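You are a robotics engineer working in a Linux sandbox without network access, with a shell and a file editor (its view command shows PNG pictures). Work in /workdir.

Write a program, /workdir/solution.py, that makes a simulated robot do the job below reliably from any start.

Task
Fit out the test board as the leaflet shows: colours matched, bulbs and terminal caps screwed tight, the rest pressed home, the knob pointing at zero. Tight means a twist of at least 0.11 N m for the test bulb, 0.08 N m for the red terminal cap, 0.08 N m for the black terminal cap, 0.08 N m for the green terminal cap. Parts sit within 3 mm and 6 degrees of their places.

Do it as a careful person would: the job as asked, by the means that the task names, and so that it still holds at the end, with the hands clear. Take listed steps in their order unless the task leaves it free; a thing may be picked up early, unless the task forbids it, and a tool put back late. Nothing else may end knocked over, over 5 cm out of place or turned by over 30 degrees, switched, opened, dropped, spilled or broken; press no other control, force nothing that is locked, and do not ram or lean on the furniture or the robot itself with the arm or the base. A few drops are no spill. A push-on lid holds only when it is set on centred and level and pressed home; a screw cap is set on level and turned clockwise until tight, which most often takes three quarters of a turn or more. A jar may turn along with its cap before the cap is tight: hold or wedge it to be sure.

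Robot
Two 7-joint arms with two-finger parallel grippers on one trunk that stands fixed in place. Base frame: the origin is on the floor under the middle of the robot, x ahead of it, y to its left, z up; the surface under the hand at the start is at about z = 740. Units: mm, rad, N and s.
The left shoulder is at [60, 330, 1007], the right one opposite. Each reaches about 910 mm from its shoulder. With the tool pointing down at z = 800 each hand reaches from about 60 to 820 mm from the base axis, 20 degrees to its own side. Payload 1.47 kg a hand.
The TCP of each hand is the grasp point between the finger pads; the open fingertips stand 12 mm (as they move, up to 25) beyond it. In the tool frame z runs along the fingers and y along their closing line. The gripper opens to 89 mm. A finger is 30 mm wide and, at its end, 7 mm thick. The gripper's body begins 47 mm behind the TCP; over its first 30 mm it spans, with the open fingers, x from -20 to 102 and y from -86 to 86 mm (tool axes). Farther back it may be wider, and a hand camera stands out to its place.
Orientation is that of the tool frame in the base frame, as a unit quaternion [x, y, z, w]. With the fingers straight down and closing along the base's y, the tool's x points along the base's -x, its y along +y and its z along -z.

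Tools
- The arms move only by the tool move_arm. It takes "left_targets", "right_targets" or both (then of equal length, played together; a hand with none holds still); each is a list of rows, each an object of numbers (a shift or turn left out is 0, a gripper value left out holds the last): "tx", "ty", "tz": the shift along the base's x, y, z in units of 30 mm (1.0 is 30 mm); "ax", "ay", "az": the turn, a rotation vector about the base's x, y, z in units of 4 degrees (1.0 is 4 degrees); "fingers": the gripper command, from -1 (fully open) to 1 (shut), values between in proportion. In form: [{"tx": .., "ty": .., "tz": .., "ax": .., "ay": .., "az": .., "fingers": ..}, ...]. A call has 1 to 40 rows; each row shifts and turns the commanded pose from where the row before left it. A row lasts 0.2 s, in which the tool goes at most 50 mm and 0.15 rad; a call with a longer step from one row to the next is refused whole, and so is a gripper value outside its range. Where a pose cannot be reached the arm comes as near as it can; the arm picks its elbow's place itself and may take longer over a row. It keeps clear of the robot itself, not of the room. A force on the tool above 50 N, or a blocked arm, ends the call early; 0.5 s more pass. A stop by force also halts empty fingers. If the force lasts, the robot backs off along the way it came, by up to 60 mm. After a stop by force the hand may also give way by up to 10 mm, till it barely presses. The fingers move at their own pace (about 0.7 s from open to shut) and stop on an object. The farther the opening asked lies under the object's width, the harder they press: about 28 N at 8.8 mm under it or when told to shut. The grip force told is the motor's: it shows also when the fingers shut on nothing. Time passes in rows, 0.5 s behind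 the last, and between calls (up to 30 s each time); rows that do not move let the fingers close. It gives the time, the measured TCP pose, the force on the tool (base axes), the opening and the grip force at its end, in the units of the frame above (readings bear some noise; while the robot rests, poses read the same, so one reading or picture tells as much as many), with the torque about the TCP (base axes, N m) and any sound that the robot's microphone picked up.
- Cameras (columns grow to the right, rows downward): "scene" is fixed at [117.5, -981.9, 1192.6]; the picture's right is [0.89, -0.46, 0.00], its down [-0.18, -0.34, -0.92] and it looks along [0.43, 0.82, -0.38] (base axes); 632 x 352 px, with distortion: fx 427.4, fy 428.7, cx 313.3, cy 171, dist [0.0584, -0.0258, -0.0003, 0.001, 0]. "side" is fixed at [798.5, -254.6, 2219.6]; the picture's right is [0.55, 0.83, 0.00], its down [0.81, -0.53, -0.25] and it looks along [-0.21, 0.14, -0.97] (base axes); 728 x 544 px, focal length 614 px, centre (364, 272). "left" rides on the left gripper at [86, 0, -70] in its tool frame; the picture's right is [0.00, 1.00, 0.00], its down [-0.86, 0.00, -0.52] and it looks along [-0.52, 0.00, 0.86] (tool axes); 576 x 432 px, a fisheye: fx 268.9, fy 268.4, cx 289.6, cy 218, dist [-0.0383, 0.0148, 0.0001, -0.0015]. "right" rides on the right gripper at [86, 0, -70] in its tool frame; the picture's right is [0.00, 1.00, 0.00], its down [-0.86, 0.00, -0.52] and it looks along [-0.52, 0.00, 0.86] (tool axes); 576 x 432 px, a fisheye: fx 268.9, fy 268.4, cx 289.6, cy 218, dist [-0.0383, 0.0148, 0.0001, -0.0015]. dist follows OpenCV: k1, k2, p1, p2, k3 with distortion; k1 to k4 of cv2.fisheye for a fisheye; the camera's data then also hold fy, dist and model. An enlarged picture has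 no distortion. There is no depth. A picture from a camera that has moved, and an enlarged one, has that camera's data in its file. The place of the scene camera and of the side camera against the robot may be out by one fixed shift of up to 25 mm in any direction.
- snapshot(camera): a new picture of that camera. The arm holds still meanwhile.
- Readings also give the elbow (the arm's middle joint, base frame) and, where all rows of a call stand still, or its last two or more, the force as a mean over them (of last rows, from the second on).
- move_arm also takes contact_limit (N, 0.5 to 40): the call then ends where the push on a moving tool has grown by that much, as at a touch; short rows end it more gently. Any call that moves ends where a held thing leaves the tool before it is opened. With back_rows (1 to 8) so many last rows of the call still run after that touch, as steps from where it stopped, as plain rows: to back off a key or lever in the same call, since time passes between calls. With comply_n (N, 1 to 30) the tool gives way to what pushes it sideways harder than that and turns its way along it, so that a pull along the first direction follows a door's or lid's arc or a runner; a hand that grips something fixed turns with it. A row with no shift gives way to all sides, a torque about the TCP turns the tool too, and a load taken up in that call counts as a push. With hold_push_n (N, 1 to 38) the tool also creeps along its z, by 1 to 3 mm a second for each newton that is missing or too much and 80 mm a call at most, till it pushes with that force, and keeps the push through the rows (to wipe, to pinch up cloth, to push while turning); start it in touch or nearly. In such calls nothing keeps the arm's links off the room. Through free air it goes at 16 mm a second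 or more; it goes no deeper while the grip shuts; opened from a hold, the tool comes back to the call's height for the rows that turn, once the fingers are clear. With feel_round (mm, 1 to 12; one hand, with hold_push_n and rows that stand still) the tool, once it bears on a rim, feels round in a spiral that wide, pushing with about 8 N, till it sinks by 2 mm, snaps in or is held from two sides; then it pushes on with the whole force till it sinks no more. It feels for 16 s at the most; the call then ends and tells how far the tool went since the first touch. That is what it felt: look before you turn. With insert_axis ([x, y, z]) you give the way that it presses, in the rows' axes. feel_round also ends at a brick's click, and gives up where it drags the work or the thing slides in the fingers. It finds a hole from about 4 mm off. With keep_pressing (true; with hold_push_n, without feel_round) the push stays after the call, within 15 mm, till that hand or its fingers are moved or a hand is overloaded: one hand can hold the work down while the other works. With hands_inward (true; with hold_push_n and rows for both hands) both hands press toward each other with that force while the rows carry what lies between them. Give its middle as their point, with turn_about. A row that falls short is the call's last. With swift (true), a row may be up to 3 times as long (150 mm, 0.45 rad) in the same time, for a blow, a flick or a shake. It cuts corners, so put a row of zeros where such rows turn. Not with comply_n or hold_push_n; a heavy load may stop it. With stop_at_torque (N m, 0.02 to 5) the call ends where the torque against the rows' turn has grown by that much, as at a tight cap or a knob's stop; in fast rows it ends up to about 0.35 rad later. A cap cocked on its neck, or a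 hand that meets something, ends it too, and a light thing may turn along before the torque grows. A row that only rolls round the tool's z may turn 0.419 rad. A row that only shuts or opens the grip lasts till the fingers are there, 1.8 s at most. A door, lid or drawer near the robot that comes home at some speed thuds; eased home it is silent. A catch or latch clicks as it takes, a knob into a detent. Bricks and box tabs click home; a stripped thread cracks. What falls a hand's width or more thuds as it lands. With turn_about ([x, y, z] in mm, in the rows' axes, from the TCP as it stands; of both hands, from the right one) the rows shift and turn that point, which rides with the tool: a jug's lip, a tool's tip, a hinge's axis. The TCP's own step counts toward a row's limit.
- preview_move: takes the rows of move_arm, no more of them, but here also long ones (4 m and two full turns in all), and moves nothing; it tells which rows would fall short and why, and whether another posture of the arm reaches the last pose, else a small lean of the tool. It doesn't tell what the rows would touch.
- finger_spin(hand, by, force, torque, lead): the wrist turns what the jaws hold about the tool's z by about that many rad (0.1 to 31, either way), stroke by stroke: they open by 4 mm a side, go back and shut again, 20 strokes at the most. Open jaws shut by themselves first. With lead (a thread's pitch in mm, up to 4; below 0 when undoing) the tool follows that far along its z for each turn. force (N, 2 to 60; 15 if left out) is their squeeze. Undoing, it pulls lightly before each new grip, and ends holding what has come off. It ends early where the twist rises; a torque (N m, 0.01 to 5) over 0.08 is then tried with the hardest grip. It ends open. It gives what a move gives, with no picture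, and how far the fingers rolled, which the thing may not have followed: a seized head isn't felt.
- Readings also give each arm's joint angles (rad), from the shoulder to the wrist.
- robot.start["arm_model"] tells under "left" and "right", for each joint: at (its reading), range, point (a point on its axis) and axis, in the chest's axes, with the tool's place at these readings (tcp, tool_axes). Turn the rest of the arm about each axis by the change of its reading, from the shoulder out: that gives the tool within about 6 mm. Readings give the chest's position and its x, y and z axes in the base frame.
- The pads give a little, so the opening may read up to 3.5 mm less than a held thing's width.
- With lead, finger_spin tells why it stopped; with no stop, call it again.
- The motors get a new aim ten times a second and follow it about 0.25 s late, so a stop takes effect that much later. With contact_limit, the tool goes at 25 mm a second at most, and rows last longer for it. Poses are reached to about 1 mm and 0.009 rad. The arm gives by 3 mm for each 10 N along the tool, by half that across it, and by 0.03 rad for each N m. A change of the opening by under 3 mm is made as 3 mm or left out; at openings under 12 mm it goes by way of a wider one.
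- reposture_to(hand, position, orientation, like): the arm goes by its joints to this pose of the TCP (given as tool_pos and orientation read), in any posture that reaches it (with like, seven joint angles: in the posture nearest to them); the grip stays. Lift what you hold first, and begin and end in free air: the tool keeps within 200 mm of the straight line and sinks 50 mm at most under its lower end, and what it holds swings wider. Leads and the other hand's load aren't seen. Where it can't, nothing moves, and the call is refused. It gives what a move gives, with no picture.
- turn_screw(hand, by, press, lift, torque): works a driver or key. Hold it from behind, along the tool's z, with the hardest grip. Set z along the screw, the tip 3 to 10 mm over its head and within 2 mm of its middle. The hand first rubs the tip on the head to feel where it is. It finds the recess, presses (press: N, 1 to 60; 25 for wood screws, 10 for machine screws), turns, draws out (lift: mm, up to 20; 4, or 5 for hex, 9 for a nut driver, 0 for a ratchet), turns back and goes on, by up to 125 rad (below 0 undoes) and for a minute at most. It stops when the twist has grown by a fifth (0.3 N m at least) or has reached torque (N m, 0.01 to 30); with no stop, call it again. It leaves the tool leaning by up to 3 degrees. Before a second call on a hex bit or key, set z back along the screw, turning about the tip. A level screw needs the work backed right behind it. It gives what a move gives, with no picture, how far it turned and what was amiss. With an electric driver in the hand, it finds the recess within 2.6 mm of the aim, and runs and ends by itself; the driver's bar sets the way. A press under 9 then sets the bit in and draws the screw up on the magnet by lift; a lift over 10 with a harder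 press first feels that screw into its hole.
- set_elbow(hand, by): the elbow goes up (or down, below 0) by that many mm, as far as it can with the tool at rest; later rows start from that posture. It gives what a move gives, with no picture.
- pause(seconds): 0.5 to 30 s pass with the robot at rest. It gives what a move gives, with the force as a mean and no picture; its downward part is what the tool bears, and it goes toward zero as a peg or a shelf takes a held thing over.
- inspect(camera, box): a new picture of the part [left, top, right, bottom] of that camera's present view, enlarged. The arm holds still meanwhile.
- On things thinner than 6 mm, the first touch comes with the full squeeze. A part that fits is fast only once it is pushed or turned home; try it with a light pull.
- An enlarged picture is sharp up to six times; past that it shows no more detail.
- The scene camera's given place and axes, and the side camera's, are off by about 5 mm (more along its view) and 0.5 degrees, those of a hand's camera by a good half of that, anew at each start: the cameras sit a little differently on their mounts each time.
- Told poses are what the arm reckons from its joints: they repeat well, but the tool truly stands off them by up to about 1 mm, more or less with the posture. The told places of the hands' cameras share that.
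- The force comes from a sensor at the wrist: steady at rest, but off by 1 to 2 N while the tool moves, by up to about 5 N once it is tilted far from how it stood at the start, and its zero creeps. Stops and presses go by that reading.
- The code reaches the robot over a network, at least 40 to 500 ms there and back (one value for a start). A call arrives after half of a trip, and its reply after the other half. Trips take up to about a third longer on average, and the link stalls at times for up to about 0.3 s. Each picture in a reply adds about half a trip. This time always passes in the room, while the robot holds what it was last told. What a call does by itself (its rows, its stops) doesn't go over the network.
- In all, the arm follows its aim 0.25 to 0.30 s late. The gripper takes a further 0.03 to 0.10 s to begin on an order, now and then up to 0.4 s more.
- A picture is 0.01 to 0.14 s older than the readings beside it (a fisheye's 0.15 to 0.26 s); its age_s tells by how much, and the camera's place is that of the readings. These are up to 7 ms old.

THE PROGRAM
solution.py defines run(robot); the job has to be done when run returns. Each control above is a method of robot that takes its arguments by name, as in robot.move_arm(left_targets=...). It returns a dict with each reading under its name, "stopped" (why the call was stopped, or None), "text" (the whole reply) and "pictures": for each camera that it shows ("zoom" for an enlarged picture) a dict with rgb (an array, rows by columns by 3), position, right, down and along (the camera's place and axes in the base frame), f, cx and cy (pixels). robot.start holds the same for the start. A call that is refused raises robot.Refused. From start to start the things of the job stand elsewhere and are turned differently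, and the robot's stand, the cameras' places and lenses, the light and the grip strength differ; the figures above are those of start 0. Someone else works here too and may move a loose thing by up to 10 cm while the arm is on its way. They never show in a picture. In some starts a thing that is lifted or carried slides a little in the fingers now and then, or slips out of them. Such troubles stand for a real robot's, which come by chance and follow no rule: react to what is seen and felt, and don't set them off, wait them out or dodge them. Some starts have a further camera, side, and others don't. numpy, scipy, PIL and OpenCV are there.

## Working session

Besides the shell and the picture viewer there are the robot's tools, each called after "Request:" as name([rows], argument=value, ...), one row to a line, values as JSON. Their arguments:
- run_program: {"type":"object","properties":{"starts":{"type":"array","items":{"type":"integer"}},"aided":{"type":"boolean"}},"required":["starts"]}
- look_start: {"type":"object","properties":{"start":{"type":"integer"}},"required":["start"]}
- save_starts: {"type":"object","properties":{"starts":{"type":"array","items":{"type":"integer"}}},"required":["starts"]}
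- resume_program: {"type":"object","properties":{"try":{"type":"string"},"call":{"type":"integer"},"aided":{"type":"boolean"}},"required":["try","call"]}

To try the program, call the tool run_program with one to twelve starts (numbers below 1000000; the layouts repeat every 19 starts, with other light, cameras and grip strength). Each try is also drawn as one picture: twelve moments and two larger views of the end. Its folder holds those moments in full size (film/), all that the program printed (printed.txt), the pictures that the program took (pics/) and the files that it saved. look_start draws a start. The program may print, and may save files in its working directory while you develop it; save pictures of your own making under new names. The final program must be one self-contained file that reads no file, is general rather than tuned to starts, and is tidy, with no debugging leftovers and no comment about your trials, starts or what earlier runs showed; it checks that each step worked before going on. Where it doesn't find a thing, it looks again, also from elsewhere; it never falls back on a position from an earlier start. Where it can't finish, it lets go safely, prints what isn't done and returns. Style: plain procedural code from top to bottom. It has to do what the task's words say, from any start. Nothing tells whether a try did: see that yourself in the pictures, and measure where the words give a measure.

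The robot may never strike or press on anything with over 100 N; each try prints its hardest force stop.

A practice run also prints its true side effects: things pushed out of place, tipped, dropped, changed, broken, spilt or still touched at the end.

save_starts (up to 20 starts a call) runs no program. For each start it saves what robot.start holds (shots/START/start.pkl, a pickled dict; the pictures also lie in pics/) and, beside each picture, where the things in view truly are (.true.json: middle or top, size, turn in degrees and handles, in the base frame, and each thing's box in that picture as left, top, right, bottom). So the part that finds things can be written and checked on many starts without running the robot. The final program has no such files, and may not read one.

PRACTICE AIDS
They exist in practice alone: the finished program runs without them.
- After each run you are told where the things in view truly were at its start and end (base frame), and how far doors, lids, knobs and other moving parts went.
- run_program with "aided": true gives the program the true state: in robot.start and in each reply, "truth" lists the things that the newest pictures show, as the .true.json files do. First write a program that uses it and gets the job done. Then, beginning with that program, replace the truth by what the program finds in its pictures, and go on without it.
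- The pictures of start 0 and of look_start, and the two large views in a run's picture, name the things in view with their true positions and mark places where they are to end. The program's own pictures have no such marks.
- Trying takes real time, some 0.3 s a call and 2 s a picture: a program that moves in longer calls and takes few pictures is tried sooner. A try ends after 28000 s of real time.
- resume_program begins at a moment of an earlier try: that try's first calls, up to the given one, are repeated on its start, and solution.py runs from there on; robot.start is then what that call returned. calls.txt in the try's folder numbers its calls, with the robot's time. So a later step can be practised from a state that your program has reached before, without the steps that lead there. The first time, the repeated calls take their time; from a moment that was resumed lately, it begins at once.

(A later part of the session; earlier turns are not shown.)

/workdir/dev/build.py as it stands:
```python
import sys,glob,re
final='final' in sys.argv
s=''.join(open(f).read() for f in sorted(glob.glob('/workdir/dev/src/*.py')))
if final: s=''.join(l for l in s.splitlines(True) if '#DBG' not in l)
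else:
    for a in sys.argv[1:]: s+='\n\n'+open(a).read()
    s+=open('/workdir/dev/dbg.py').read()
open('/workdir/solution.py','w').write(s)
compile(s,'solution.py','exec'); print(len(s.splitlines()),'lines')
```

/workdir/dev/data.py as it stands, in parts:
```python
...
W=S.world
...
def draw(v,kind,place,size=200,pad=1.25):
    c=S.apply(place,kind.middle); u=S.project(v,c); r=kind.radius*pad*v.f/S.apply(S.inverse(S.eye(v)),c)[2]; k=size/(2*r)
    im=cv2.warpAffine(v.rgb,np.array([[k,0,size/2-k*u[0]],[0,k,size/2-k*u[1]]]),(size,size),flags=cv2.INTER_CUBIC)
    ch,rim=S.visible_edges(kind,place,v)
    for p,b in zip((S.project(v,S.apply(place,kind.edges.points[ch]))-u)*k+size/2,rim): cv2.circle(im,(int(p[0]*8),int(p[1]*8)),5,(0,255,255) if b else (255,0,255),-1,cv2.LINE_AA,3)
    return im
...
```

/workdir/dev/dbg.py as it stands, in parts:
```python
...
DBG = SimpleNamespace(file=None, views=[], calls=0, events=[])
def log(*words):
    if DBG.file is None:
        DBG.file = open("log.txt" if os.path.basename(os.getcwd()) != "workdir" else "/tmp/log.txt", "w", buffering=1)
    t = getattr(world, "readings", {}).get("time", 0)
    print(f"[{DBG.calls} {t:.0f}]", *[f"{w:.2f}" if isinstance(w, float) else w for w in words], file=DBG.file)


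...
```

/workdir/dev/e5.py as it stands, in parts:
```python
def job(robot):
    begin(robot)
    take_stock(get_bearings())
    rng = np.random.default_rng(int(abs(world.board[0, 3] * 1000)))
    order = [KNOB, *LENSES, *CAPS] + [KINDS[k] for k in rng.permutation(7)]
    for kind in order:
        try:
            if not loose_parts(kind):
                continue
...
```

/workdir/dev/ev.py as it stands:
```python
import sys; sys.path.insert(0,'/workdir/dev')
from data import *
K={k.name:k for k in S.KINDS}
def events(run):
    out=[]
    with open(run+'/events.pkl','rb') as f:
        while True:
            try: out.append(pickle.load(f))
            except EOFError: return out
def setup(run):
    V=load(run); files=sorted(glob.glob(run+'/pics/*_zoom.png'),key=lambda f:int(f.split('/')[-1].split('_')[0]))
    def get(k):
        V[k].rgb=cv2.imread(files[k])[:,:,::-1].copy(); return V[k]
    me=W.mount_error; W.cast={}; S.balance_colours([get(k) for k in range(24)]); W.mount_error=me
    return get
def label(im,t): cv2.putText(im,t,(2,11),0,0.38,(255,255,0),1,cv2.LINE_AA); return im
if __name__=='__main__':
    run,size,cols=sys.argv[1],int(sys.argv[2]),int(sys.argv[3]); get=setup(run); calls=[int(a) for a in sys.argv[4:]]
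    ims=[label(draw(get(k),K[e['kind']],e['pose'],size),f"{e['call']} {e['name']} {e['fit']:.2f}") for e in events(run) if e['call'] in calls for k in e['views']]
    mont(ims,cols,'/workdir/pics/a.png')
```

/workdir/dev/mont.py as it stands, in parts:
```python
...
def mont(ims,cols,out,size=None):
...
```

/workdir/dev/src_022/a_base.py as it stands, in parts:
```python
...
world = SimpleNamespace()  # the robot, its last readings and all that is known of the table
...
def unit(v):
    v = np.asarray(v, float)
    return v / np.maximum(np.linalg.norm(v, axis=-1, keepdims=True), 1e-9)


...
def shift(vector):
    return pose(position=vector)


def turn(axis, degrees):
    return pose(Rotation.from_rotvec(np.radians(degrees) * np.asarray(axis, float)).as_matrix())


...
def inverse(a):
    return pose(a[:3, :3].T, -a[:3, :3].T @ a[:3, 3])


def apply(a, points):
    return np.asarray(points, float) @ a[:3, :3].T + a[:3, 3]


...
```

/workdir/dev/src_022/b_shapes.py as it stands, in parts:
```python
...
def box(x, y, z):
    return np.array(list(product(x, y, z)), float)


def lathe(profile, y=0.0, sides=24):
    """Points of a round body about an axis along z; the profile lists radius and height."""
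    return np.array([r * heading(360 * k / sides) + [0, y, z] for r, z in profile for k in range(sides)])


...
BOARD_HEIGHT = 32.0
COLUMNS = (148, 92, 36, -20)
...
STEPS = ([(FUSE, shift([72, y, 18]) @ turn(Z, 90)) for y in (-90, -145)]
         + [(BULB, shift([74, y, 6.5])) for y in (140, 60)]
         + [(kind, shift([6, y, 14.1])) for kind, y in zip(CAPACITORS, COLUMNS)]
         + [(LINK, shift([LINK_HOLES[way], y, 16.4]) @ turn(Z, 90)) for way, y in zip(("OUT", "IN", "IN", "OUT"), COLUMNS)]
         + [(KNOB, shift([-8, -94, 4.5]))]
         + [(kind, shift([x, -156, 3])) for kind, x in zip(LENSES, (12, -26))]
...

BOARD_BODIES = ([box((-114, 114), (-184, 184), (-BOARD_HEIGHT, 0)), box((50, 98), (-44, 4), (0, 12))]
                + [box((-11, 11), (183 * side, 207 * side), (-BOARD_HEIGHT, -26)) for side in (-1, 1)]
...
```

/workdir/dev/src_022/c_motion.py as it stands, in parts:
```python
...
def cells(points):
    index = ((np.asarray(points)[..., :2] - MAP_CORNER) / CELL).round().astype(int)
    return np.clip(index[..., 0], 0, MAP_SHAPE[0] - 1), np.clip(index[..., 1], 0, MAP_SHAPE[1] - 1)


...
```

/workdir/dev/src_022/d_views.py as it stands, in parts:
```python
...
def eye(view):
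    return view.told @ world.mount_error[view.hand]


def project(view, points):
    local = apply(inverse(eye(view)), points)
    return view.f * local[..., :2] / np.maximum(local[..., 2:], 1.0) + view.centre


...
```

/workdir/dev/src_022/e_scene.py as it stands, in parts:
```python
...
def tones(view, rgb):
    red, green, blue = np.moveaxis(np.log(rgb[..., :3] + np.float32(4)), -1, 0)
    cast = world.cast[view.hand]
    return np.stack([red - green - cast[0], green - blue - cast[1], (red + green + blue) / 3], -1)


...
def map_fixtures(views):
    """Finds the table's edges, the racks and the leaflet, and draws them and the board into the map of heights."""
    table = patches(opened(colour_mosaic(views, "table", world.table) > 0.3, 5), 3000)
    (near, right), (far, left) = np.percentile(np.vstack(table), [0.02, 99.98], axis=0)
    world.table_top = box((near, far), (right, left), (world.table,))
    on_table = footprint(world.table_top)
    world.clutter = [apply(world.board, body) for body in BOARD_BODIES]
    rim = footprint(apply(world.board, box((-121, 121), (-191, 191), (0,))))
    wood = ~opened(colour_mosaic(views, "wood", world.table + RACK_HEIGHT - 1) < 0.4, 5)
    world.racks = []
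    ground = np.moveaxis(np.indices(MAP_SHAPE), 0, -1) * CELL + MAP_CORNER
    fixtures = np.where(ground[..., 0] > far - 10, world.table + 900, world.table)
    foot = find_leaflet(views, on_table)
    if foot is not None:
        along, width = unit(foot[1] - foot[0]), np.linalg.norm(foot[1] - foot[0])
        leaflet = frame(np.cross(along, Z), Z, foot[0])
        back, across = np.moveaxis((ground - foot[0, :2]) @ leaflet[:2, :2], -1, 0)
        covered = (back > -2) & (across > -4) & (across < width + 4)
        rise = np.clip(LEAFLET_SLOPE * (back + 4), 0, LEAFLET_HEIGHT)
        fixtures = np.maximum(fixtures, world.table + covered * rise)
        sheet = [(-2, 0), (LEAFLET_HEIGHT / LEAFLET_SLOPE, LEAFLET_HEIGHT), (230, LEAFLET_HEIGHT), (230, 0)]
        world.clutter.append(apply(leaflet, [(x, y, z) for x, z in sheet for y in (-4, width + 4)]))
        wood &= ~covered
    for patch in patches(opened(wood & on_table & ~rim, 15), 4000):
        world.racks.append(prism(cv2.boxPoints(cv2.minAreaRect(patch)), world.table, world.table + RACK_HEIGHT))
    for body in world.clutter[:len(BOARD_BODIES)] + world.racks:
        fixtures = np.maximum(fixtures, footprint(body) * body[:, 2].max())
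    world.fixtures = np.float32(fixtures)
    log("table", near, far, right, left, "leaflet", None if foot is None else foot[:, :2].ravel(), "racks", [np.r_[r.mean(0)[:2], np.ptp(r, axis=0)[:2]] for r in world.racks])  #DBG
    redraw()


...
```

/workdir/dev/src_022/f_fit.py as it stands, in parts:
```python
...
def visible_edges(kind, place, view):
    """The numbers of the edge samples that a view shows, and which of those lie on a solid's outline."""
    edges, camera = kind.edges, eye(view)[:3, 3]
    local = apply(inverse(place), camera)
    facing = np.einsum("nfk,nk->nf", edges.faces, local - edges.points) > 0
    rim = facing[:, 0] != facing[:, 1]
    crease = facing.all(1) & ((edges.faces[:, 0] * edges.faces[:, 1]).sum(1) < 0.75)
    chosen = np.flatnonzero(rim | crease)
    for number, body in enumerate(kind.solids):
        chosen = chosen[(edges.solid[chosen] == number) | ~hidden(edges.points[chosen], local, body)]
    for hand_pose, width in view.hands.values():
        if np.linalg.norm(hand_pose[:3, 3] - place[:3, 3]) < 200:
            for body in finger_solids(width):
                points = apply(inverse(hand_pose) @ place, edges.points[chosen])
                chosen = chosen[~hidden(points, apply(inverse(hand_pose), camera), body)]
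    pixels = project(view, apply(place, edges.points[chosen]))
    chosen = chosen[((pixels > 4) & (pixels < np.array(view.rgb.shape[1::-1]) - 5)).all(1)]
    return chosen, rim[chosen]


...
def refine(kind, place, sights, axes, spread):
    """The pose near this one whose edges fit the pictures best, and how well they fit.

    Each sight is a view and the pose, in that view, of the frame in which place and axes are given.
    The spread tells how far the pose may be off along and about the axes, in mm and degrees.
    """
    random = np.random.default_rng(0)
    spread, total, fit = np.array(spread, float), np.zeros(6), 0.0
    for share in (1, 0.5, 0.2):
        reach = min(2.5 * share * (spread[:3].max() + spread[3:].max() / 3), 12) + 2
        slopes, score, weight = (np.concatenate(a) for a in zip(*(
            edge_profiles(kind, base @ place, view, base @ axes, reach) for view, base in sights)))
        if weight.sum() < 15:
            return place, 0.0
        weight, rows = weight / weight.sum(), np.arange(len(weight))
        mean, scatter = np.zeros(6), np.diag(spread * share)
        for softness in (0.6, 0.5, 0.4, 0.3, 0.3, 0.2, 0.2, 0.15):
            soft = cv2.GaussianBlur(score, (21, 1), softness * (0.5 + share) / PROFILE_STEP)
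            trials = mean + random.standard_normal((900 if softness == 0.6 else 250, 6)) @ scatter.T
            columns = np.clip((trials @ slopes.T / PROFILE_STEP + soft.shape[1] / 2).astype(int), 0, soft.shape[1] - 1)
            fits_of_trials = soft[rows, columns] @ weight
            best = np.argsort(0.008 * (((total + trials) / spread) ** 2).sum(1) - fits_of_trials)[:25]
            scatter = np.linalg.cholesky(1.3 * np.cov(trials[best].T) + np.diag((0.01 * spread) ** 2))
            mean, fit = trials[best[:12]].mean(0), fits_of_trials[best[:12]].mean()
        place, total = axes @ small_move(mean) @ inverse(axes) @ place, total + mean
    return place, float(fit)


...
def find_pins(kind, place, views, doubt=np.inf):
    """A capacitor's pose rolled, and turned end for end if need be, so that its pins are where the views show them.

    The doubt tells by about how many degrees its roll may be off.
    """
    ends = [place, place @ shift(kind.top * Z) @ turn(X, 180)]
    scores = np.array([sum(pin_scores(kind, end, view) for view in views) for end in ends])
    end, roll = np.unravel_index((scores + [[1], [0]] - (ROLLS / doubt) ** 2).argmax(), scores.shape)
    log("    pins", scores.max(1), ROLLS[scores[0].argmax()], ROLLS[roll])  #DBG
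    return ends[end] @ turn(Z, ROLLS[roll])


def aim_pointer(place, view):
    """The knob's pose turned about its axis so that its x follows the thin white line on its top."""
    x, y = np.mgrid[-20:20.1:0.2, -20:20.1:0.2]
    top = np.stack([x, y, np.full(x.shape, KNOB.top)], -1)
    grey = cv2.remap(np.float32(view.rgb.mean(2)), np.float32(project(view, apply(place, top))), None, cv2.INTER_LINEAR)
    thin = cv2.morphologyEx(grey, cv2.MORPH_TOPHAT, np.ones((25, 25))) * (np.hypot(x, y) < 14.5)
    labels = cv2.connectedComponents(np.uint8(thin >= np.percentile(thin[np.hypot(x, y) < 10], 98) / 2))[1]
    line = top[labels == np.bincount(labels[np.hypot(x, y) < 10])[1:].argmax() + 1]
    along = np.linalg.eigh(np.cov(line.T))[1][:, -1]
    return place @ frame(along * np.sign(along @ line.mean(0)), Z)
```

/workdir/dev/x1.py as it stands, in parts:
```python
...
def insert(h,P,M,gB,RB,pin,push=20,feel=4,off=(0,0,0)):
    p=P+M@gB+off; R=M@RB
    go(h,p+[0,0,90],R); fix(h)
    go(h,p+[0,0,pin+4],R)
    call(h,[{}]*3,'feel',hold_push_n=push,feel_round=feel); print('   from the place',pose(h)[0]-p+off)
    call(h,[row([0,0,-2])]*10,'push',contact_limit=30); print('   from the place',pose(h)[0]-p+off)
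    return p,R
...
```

View /workdir/pics/a.png

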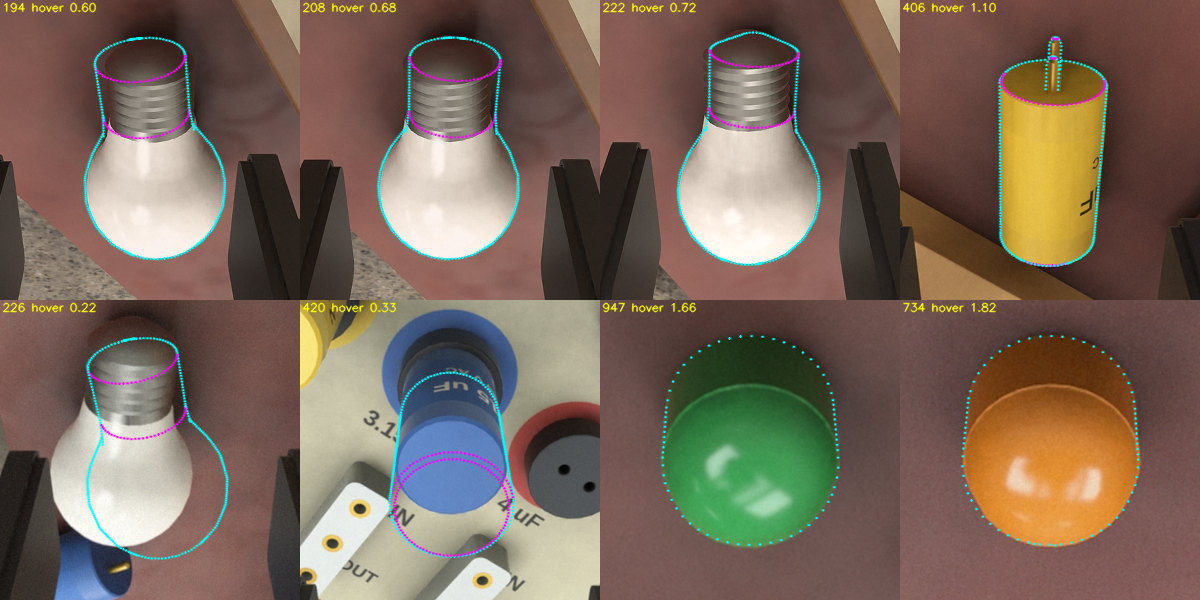

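```bash
cd /workdir && sed -i 's/^def job(robot)/def run(robot)/' dev/e5.py && python3 dev/build.py dev/e5.py && python3 - <<'E'
import sys; sys.path.insert(0,'dev')
from ev import *
run='runs/023_start8'; get=setup(run)
ims=[]
for e in events(run):
    if e['call'] in (421,424,446):
        for k in e['views']:
            for key in ('before','pose'): ims.append(label(draw(get(k),K[e['kind']],e[key],330),f"{e['call']} {key} {e['fit']:.2f}"))
mont(ims,4,'pics/a.png')
E
```

```text
2125 lines
```

View /workdir/pics/a.png

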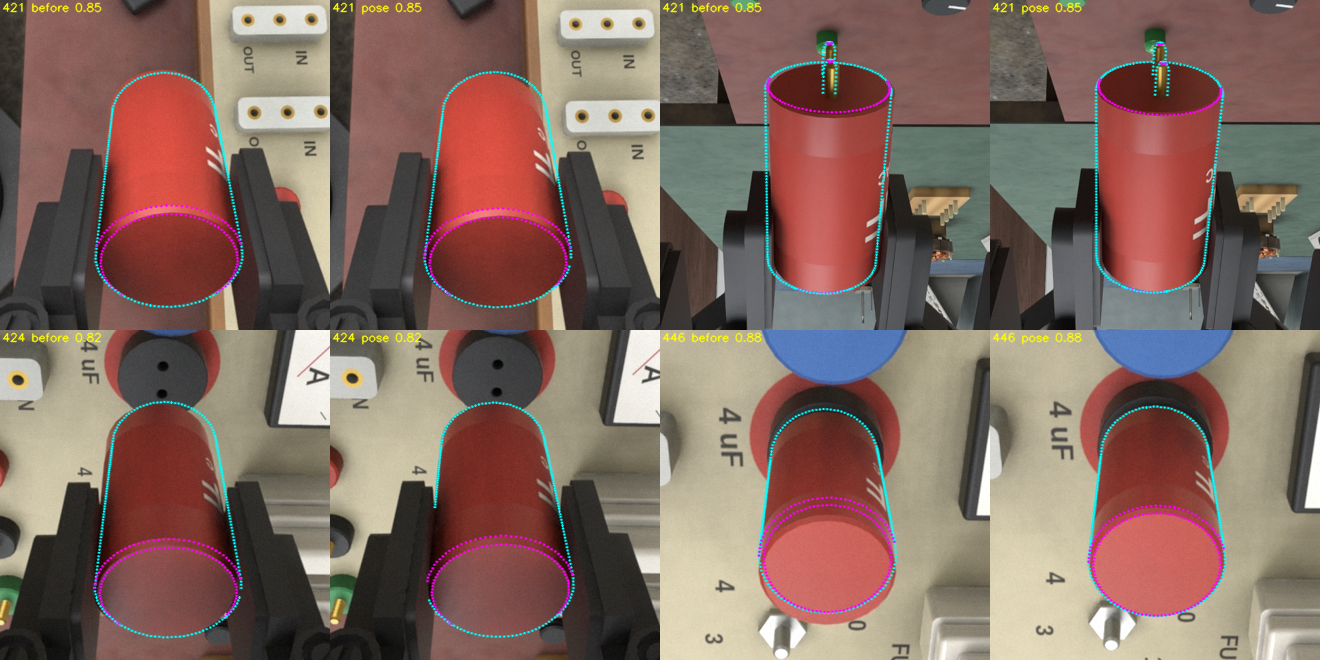

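Request:
run_program(starts=[0,3,8,11,16], aided=true)

```text
start 0: the program ran to its end; ended at 556 s after 251 calls; force stops 0; side effects: none; picture: runs/024_start0/film.png
truly, at the start (base frame, mm): test bulb middle [682.0, 314.0, 759.0], turned 134.0 degrees; test bulb middle [727.0, 92.0, 759.0], turned 22.0 degrees; fuse carrier middle [353.0, -230.0, 752.0], turned 28.0 degrees; fuse carrier middle [809.0, -402.0, 752.0], turned -63.0 degrees; black capacitor middle [352.0, 219.0, 752.0], turned 66.0 degrees; shorting link middle [377.0, -90.0, 746.0], turned 131.0 degrees; yellow capacitor middle [750.0, 236.0, 753.0], turned -98.0 degrees; shorting link middle [383.0, 406.0, 746.0], turned 158.0 degrees; blue capacitor middle [312.0, 41.0, 755.0], turned 123.0 degrees; shorting link middle [584.0, 431.0, 746.0], turned 65.0 degrees; red capacitor middle [533.0, 172.0, 756.0], turned 55.0 degrees; shorting link middle [512.0, 399.0, 746.0], turned 169.0 degrees; regulator knob middle [403.0, -356.0, 749.0], turned -16.0 degrees; orange lens middle [678.0, -295.0, 748.0], turned -98.0 degrees; green lens middle [505.0, -600.0, 748.0], turned -159.0 degrees; red terminal cap middle [533.0, -312.0, 749.0], turned 167.0 degrees
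truly, at the end (base frame, mm): 
cpu 57

start 3: the program ran to its end; ended at 485 s after 269 calls; force stops 0; side effects: none; picture: runs/024_start3/film.png
truly, at the start (base frame, mm): test bulb middle [729.0, 316.0, 759.0], turned -168.0 degrees; test bulb middle [610.0, 185.0, 782.0], turned -90.0 degrees; fuse carrier middle [427.0, -464.0, 752.0], turned 122.0 degrees; fuse carrier middle [593.0, -575.0, 752.0], turned -87.0 degrees; black capacitor middle [461.0, 410.0, 752.0], turned 97.0 degrees; shorting link middle [746.0, 179.0, 746.0], turned 119.0 degrees; yellow capacitor middle [327.0, 50.0, 753.0], turned 143.0 degrees; shorting link middle [579.0, 339.0, 746.0], turned 112.0 degrees; blue capacitor middle [463.0, 107.0, 755.0], turned -89.0 degrees; shorting link middle [371.0, 385.0, 746.0], turned -159.0 degrees; red capacitor middle [321.0, 257.0, 756.0], turned 27.0 degrees; shorting link middle [334.0, 146.0, 746.0], turned -152.0 degrees; regulator knob middle [504.0, -447.0, 749.0], turned -100.0 degrees; orange lens middle [380.0, -372.0, 748.0], turned -155.0 degrees; green lens middle [376.0, -334.0, 748.0], turned 146.0 degrees; red terminal cap middle [347.0, -285.0, 749.0], turned 33.0 degrees
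truly, at the end (base frame, mm): test bulb middle [729.0, 316.0, 759.0], turned -168.0 degrees; test bulb middle [640.0, 399.0, 759.0], turned -95.0 degrees; fuse carrier middle [440.0, 123.0, 758.0], turned 58.0 degrees; fuse carrier middle [593.0, -575.0, 752.0], turned -87.0 degrees; black capacitor middle [499.0, -34.0, 784.0], turned -110.0 degrees; shorting link middle [746.0, 179.0, 746.0], turned 119.0 degrees; yellow capacitor middle [659.0, -194.0, 753.0], turned -161.0 degrees; shorting link middle [527.0, 21.0, 789.0], turned -94.0 degrees; blue capacitor middle [463.0, -100.0, 787.0], turned -88.0 degrees; shorting link middle [371.0, 385.0, 746.0], turned -159.0 degrees; red capacitor middle [547.0, -159.0, 788.0], turned 143.0 degrees; shorting link middle [334.0, 146.0, 746.0], turned -152.0 degrees; regulator knob middle [740.0, -389.0, 749.0], turned -91.0 degrees; orange lens middle [622.0, 105.0, 748.0], turned 1.0 degrees; green lens middle [416.0, -63.0, 780.0], turned 145.0 degrees; red terminal cap middle [338.0, -286.0, 749.0], turned 118.0 degrees
cpu 56

start 8: the program ran to its end; ended at 444 s after 271 calls; force stops 0; side effects: none; picture: runs/024_start8/film.png
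truly, at the start (base frame, mm): test bulb middle [841.0, 262.0, 759.0], turned -34.0 degrees; test bulb middle [734.0, 291.0, 758.0], turned 61.0 degrees; fuse carrier middle [386.0, -306.0, 752.0], turned -2.0 degrees; fuse carrier middle [443.0, -244.0, 752.0], turned -168.0 degrees; black capacitor middle [795.0, 412.0, 752.0], turned 11.0 degrees; shorting link middle [390.0, 282.0, 746.0], turned 10.0 degrees; yellow capacitor middle [473.0, 531.0, 753.0], turned 178.0 degrees; shorting link middle [433.0, 39.0, 746.0], turned -15.0 degrees; blue capacitor middle [578.0, 536.0, 755.0], turned -82.0 degrees; shorting link middle [422.0, 124.0, 746.0], turned 124.0 degrees; red capacitor middle [676.0, 527.0, 756.0], turned 21.0 degrees; shorting link middle [412.0, 205.0, 746.0], turned 176.0 degrees; regulator knob middle [517.0, -247.0, 749.0], turned -103.0 degrees; orange lens middle [374.0, -106.0, 748.0], turned -131.0 degrees; green lens middle [440.0, -330.0, 748.0], turned -178.0 degrees; red terminal cap middle [420.0, -67.0, 749.0], turned 101.0 degrees
truly, at the end (base frame, mm): 
cpu 58

start 11: the program ran to its end; ended at 146 s after 77 calls; force stops 0; side effects: tb knob is still touched; picture: runs/024_start11/film.png
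truly, at the start (base frame, mm): test bulb middle [684.0, 473.0, 759.0], turned -114.0 degrees; test bulb middle [633.0, 231.0, 758.0], turned -149.0 degrees; fuse carrier middle [760.0, -61.0, 752.0], turned 63.0 degrees; fuse carrier middle [471.0, -407.0, 752.0], turned 51.0 degrees; black capacitor middle [756.0, 337.0, 752.0], turned -100.0 degrees; shorting link middle [426.0, 205.0, 746.0], turned 15.0 degrees; yellow capacitor middle [503.0, 452.0, 753.0], turned -53.0 degrees; shorting link middle [367.0, 408.0, 746.0], turned -130.0 degrees; blue capacitor middle [418.0, 509.0, 755.0], turned 32.0 degrees; shorting link middle [762.0, 139.0, 746.0], turned 5.0 degrees; red capacitor middle [568.0, 480.0, 756.0], turned -89.0 degrees; shorting link middle [415.0, 418.0, 746.0], turned 43.0 degrees; regulator knob middle [574.0, -328.0, 749.0], turned -78.0 degrees; orange lens middle [672.0, -454.0, 748.0], turned -162.0 degrees; green lens middle [765.0, -129.0, 748.0], turned 153.0 degrees; red terminal cap middle [491.0, -271.0, 749.0], turned -47.0 degrees
truly, at the end (base frame, mm): test bulb middle [684.0, 473.0, 759.0], turned -114.0 degrees; test bulb middle [633.0, 231.0, 758.0], turned -149.0 degrees; fuse carrier middle [760.0, -61.0, 752.0], turned 63.0 degrees; fuse carrier middle [471.0, -407.0, 752.0], turned 51.0 degrees; black capacitor middle [756.0, 337.0, 752.0], turned -100.0 degrees; shorting link middle [426.0, 205.0, 746.0], turned 15.0 degrees; yellow capacitor middle [503.0, 452.0, 753.0], turned -53.0 degrees; shorting link middle [367.0, 408.0, 746.0], turned -130.0 degrees; blue capacitor middle [418.0, 509.0, 755.0], turned 32.0 degrees; shorting link middle [762.0, 139.0, 746.0], turned 5.0 degrees; red capacitor middle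 [568.0, 480.0, 756.0], turned -89.0 degrees; shorting link middle [415.0, 418.0, 746.0], turned 43.0 degrees; regulator knob middle [574.0, -329.0, 810.0], turned -78.0 degrees; orange lens middle [672.0, -454.0, 748.0], turned -162.0 degrees; green lens middle [765.0, -129.0, 748.0], turned 153.0 degrees; red terminal cap middle [491.0, -271.0, 749.0], turned -47.0 degrees
Traceback (most recent call last):
  File "solution.py", line 2120, in run
    job(robot)
    ~~~^^^^^^^
  File "solution.py", line 2067, in run
    travel(hand, place)
                 ^^^^^
UnboundLocalError: cannot access local variable 'place' where it is not associated with a value

cpu 40

start 16: the program ran to its end; ended at 458 s after 250 calls; force stops 0; side effects: tb capacitor blue on the floor; picture: runs/024_start16/film.png
truly, at the start (base frame, mm): test bulb middle [751.0, 330.0, 759.0], turned 10.0 degrees; test bulb middle [624.0, 114.0, 758.0], turned -104.0 degrees; fuse carrier middle [646.0, -94.0, 752.0], turned 78.0 degrees; fuse carrier middle [707.0, -308.0, 752.0], turned -143.0 degrees; black capacitor middle [459.0, 492.0, 752.0], turned 143.0 degrees; shorting link middle [643.0, 289.0, 746.0], turned 166.0 degrees; yellow capacitor middle [299.0, 158.0, 753.0], turned 32.0 degrees; shorting link middle [291.0, 306.0, 746.0], turned 45.0 degrees; blue capacitor middle [560.0, 453.0, 755.0], turned 19.0 degrees; shorting link middle [321.0, 456.0, 746.0], turned -16.0 degrees; red capacitor middle [589.0, 207.0, 756.0], turned -44.0 degrees; shorting link middle [312.0, -56.0, 746.0], turned -119.0 degrees; regulator knob middle [362.0, -332.0, 749.0], turned 149.0 degrees; orange lens middle [358.0, -388.0, 748.0], turned 98.0 degrees; green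 lens middle [458.0, -411.0, 748.0], turned -162.0 degrees; red terminal cap middle [303.0, -229.0, 749.0], turned -20.0 degrees
truly, at the end (base frame, mm): 
cpu 52
```

```bash
cd /workdir && cat > dev/drops.py <<'E'
import sys; sys.path.insert(0,'/workdir/dev')
from ev import *
NAME={'test bulb':'bulb','fuse carrier':'fuse','shorting link':'link','regulator knob':'knob'}
def drops(run):
    get=setup(run); out=[]
    for e in events(run):
        if e['name']=='drop':
            e['V']=[get(k) for k in e['views']]; e['run']=run
            c=[np.array(t['centre']) for t in e['truth'] if NAME.get(t['name'],t['name'])==e['kind']]
            c=[p for p in c if not any(n==e['kind'] and np.linalg.norm(S.apply(P,K[n].middle)-p)<8 for n,P in e['known'])]
            e['true']=c[0] if c else None; e['cast']=dict(W.cast); e['me']=W.mount_error; out.append(e)
    return out
def crop(v,c,r,size):
    u=S.project(v,c); k=size/(2*r*v.f/S.apply(S.inverse(S.eye(v)),c)[2])
    return cv2.warpAffine(v.rgb,np.array([[k,0,size/2-k*u[0]],[0,k,size/2-k*u[1]]]),(size,size),flags=cv2.INTER_CUBIC)
if __name__=='__main__':
    ims=[]
    for n in (0,3,8,16):
        for e in drops(f'runs/024_start{n}'):
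            c=e['true'] if e['true'] is not None else e['spot']
            ims.append(label(crop(e['V'][0],c,K[e['kind']].radius*1.6 if e['true'] is not None else 90,170),f"{n} {e['call']} {e['kind']} {'' if e['true'] is None else round(c[2])}"))
    mont(ims,10,'pics/a.png')
E
python3 dev/drops.py
```

```text
(no output)
```

View /workdir/pics/a.png

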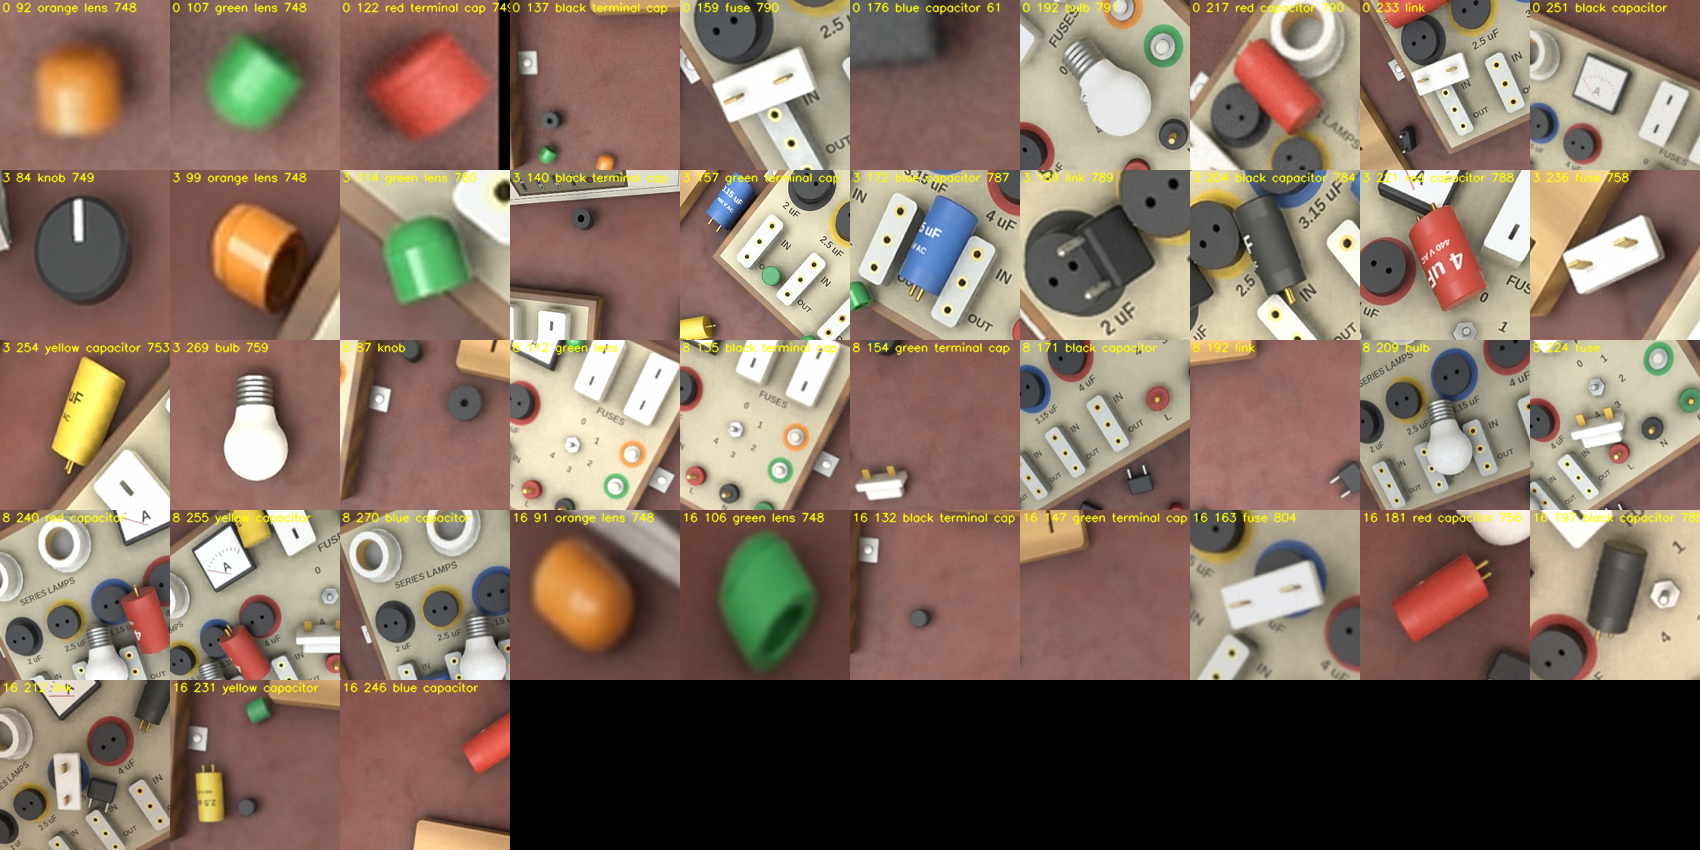

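```bash
cd /workdir && cat dev/evaldet.py && python3 - <<'E'
p='dev/src/b_shapes.py'; s=open(p).read()
a=s.index('BOARD_BODIES = ')
s=s[:a]+'''# The board and what stands on it, each body with its colour.
BOARD_BODIES = ([("cream", box((-114, 114), (-184, 184), (-BOARD_HEIGHT, 0)))]
                + [(colour, box((50, 98), (-44, 4), (0, 12))) for colour in ("black", "white")]
                + [("white", box((-11, 11), (183 * side, 207 * side), (-BOARD_HEIGHT, -26))) for side in (-1, 1)]
                + [("white", box((-96, -40), (y - 9, y + 9), (0, 16))) for y in COLUMNS]
                + [("white", box((42, 102), (y - 15, y + 15), (0, 18))) for y in (-90, -145)]
                + [(colour, lathe([(radius, 0), (radius, height)], y) + x * X) for colour, x, y, radius, height in
                   [("black", 6, y, 17, 14) for y in COLUMNS]
                   + [(colour, 74, y, r, 27.5) for y in (140, 60) for colour, r in (("white", 22), ("orange", 15))]
                   + [("white", -8, -94, 4, 15), ("white", 12, -156, 6, 11.5), ("white", -26, -156, 6, 11.5)]
                   + [(kind.colour, *seat[:2, 3], *size) for kind, seat in STEPS for size in
                      {"capacitor": [(22, 0.1)], "lens": [(13, 0.1)], "cap": [(11, 10), (3, 21.5)]}.get(kind.family, ())]])
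'''
open(p,'w').write(s)

p='dev/src/e_scene.py'; s=open(p).read()
s=s.replace("world.clutter = [apply(world.board, body) for body in BOARD_BODIES]","world.clutter = [(colour, apply(world.board, body)) for colour, body in BOARD_BODIES]")
s=s.replace("world.clutter.append(apply(leaflet, [(x, y, z) for x, z in sheet for y in (-4, width + 4)]))",'world.clutter.append(("white", apply(leaflet, [(x, y, z) for x, z in sheet for y in (-4, width + 4)])))')
s=s.replace("for body in world.clutter[:len(BOARD_BODIES)] + world.racks:","for body in [apply(world.board, body) for _, body in BOARD_BODIES] + world.racks:")
open(p,'w').write(s)

p='dev/src/f_fit.py'; s=open(p).read()
s=s.replace('''    chosen = np.flatnonzero(rim | crease)
''','''    points = apply(place, edges.points)
    chosen = np.flatnonzero((rim | crease) & (points[:, 2] > world.fixtures[cells(points)] - 2))
''')
s=s.replace("    spread, total, fit = np.array(spread, float), np.zeros(6), 0.0\n","    spread, total, fit, most = np.array(spread, float), np.zeros(6), 0.0, 0.0\n")
s=s.replace("        weight, rows = weight / weight.sum(), np.arange(len(weight))\n","        most = max(most, weight.sum())  # a pose gains nothing by hiding its edges\n        weight, rows = weight / most, np.arange(len(weight))\n")
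s=s.replace('''def aim_pointer(''','''def end_for_end(kind, place):
    return place @ shift(kind.top * Z) @ turn(X, 180)


def bore_score(kind, place, view):
    """How much darker than its rim a view shows the middle of a part's foot, less a half of what a bore gives."""
    if unit(apply(inverse(place), eye(view)[:3, 3]))[2] > -0.3:
        return 0.0
    rings = lathe([(r, 0) for r in (np.array([0.3, 0.55, 0.8, 1.25, 1.3]) * (6 if kind.family == "lens" else 3.2))])
    pixels = np.float32(project(view, apply(place, rings))).reshape(5, -1, 2)
    brightness = tones(view, cv2.remap(view.rgb, pixels, None, cv2.INTER_LINEAR, borderMode=cv2.BORDER_REPLICATE))[..., 2]
    log("      bore", kind.name, view.number, float(unit(apply(inverse(place), eye(view)[:3, 3]))[2]), float(np.median(brightness[3:]) - np.percentile(brightness[:3], 30)))  #DBG
    return np.median(brightness[3:]) - np.percentile(brightness[:3], 30) - 0.15


def find_bore(kind, place, views):
    """A small part's pose, turned end for end if the views show its bore at the other end."""
    return max((place, end_for_end(kind, place)), key=lambda end: sum(bore_score(kind, end, view) for view in views))


def aim_pointer(''')
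s=s.replace("    ends = [place, place @ shift(kind.top * Z) @ turn(X, 180)]\n","    ends = [place, end_for_end(kind, place)]\n")
open(p,'w').write(s)
E
```

```text
import sys; sys.path.insert(0,'/workdir/dev')
from data import *
import time,re
for run in sys.argv[1:]:
    n=int(run.split('start')[-1])
    V=scene(run)[:24]; t=time.time()
    P=S.detect(V,[k for k,_ in S.STEPS],[])
    c=compare(P,n); e=np.array([d for _,d in c])
    print(n,len(P),round(time.time()-t),'median',np.median(e,0).round(1),'bad',[(a,b.round(1).tolist()) for a,b in c if np.abs(b).max()>2],'minfit',[(p.kind.name,round(p.fit,2)) for p in P if p.fit<.7],flush=True)
    pickle.dump(dict(parts=[(p.kind.name,p.pose) for p in P],world={k:getattr(W,k) for k in('board','table','fixtures','racks','clutter','table_top','cast','mount','mount_error')}),open(f'/workdir/dev/scene{n%19}.pkl','wb'))
    mont([draw(S.views_of(V,S.middle(p),p.kind.radius,1)[0],p.kind,p.pose,110) for p in sorted(P,key=lambda p:[k.name for k in S.KINDS].index(p.kind.name))],18,f'/workdir/pics/det{n%19}.png')
```

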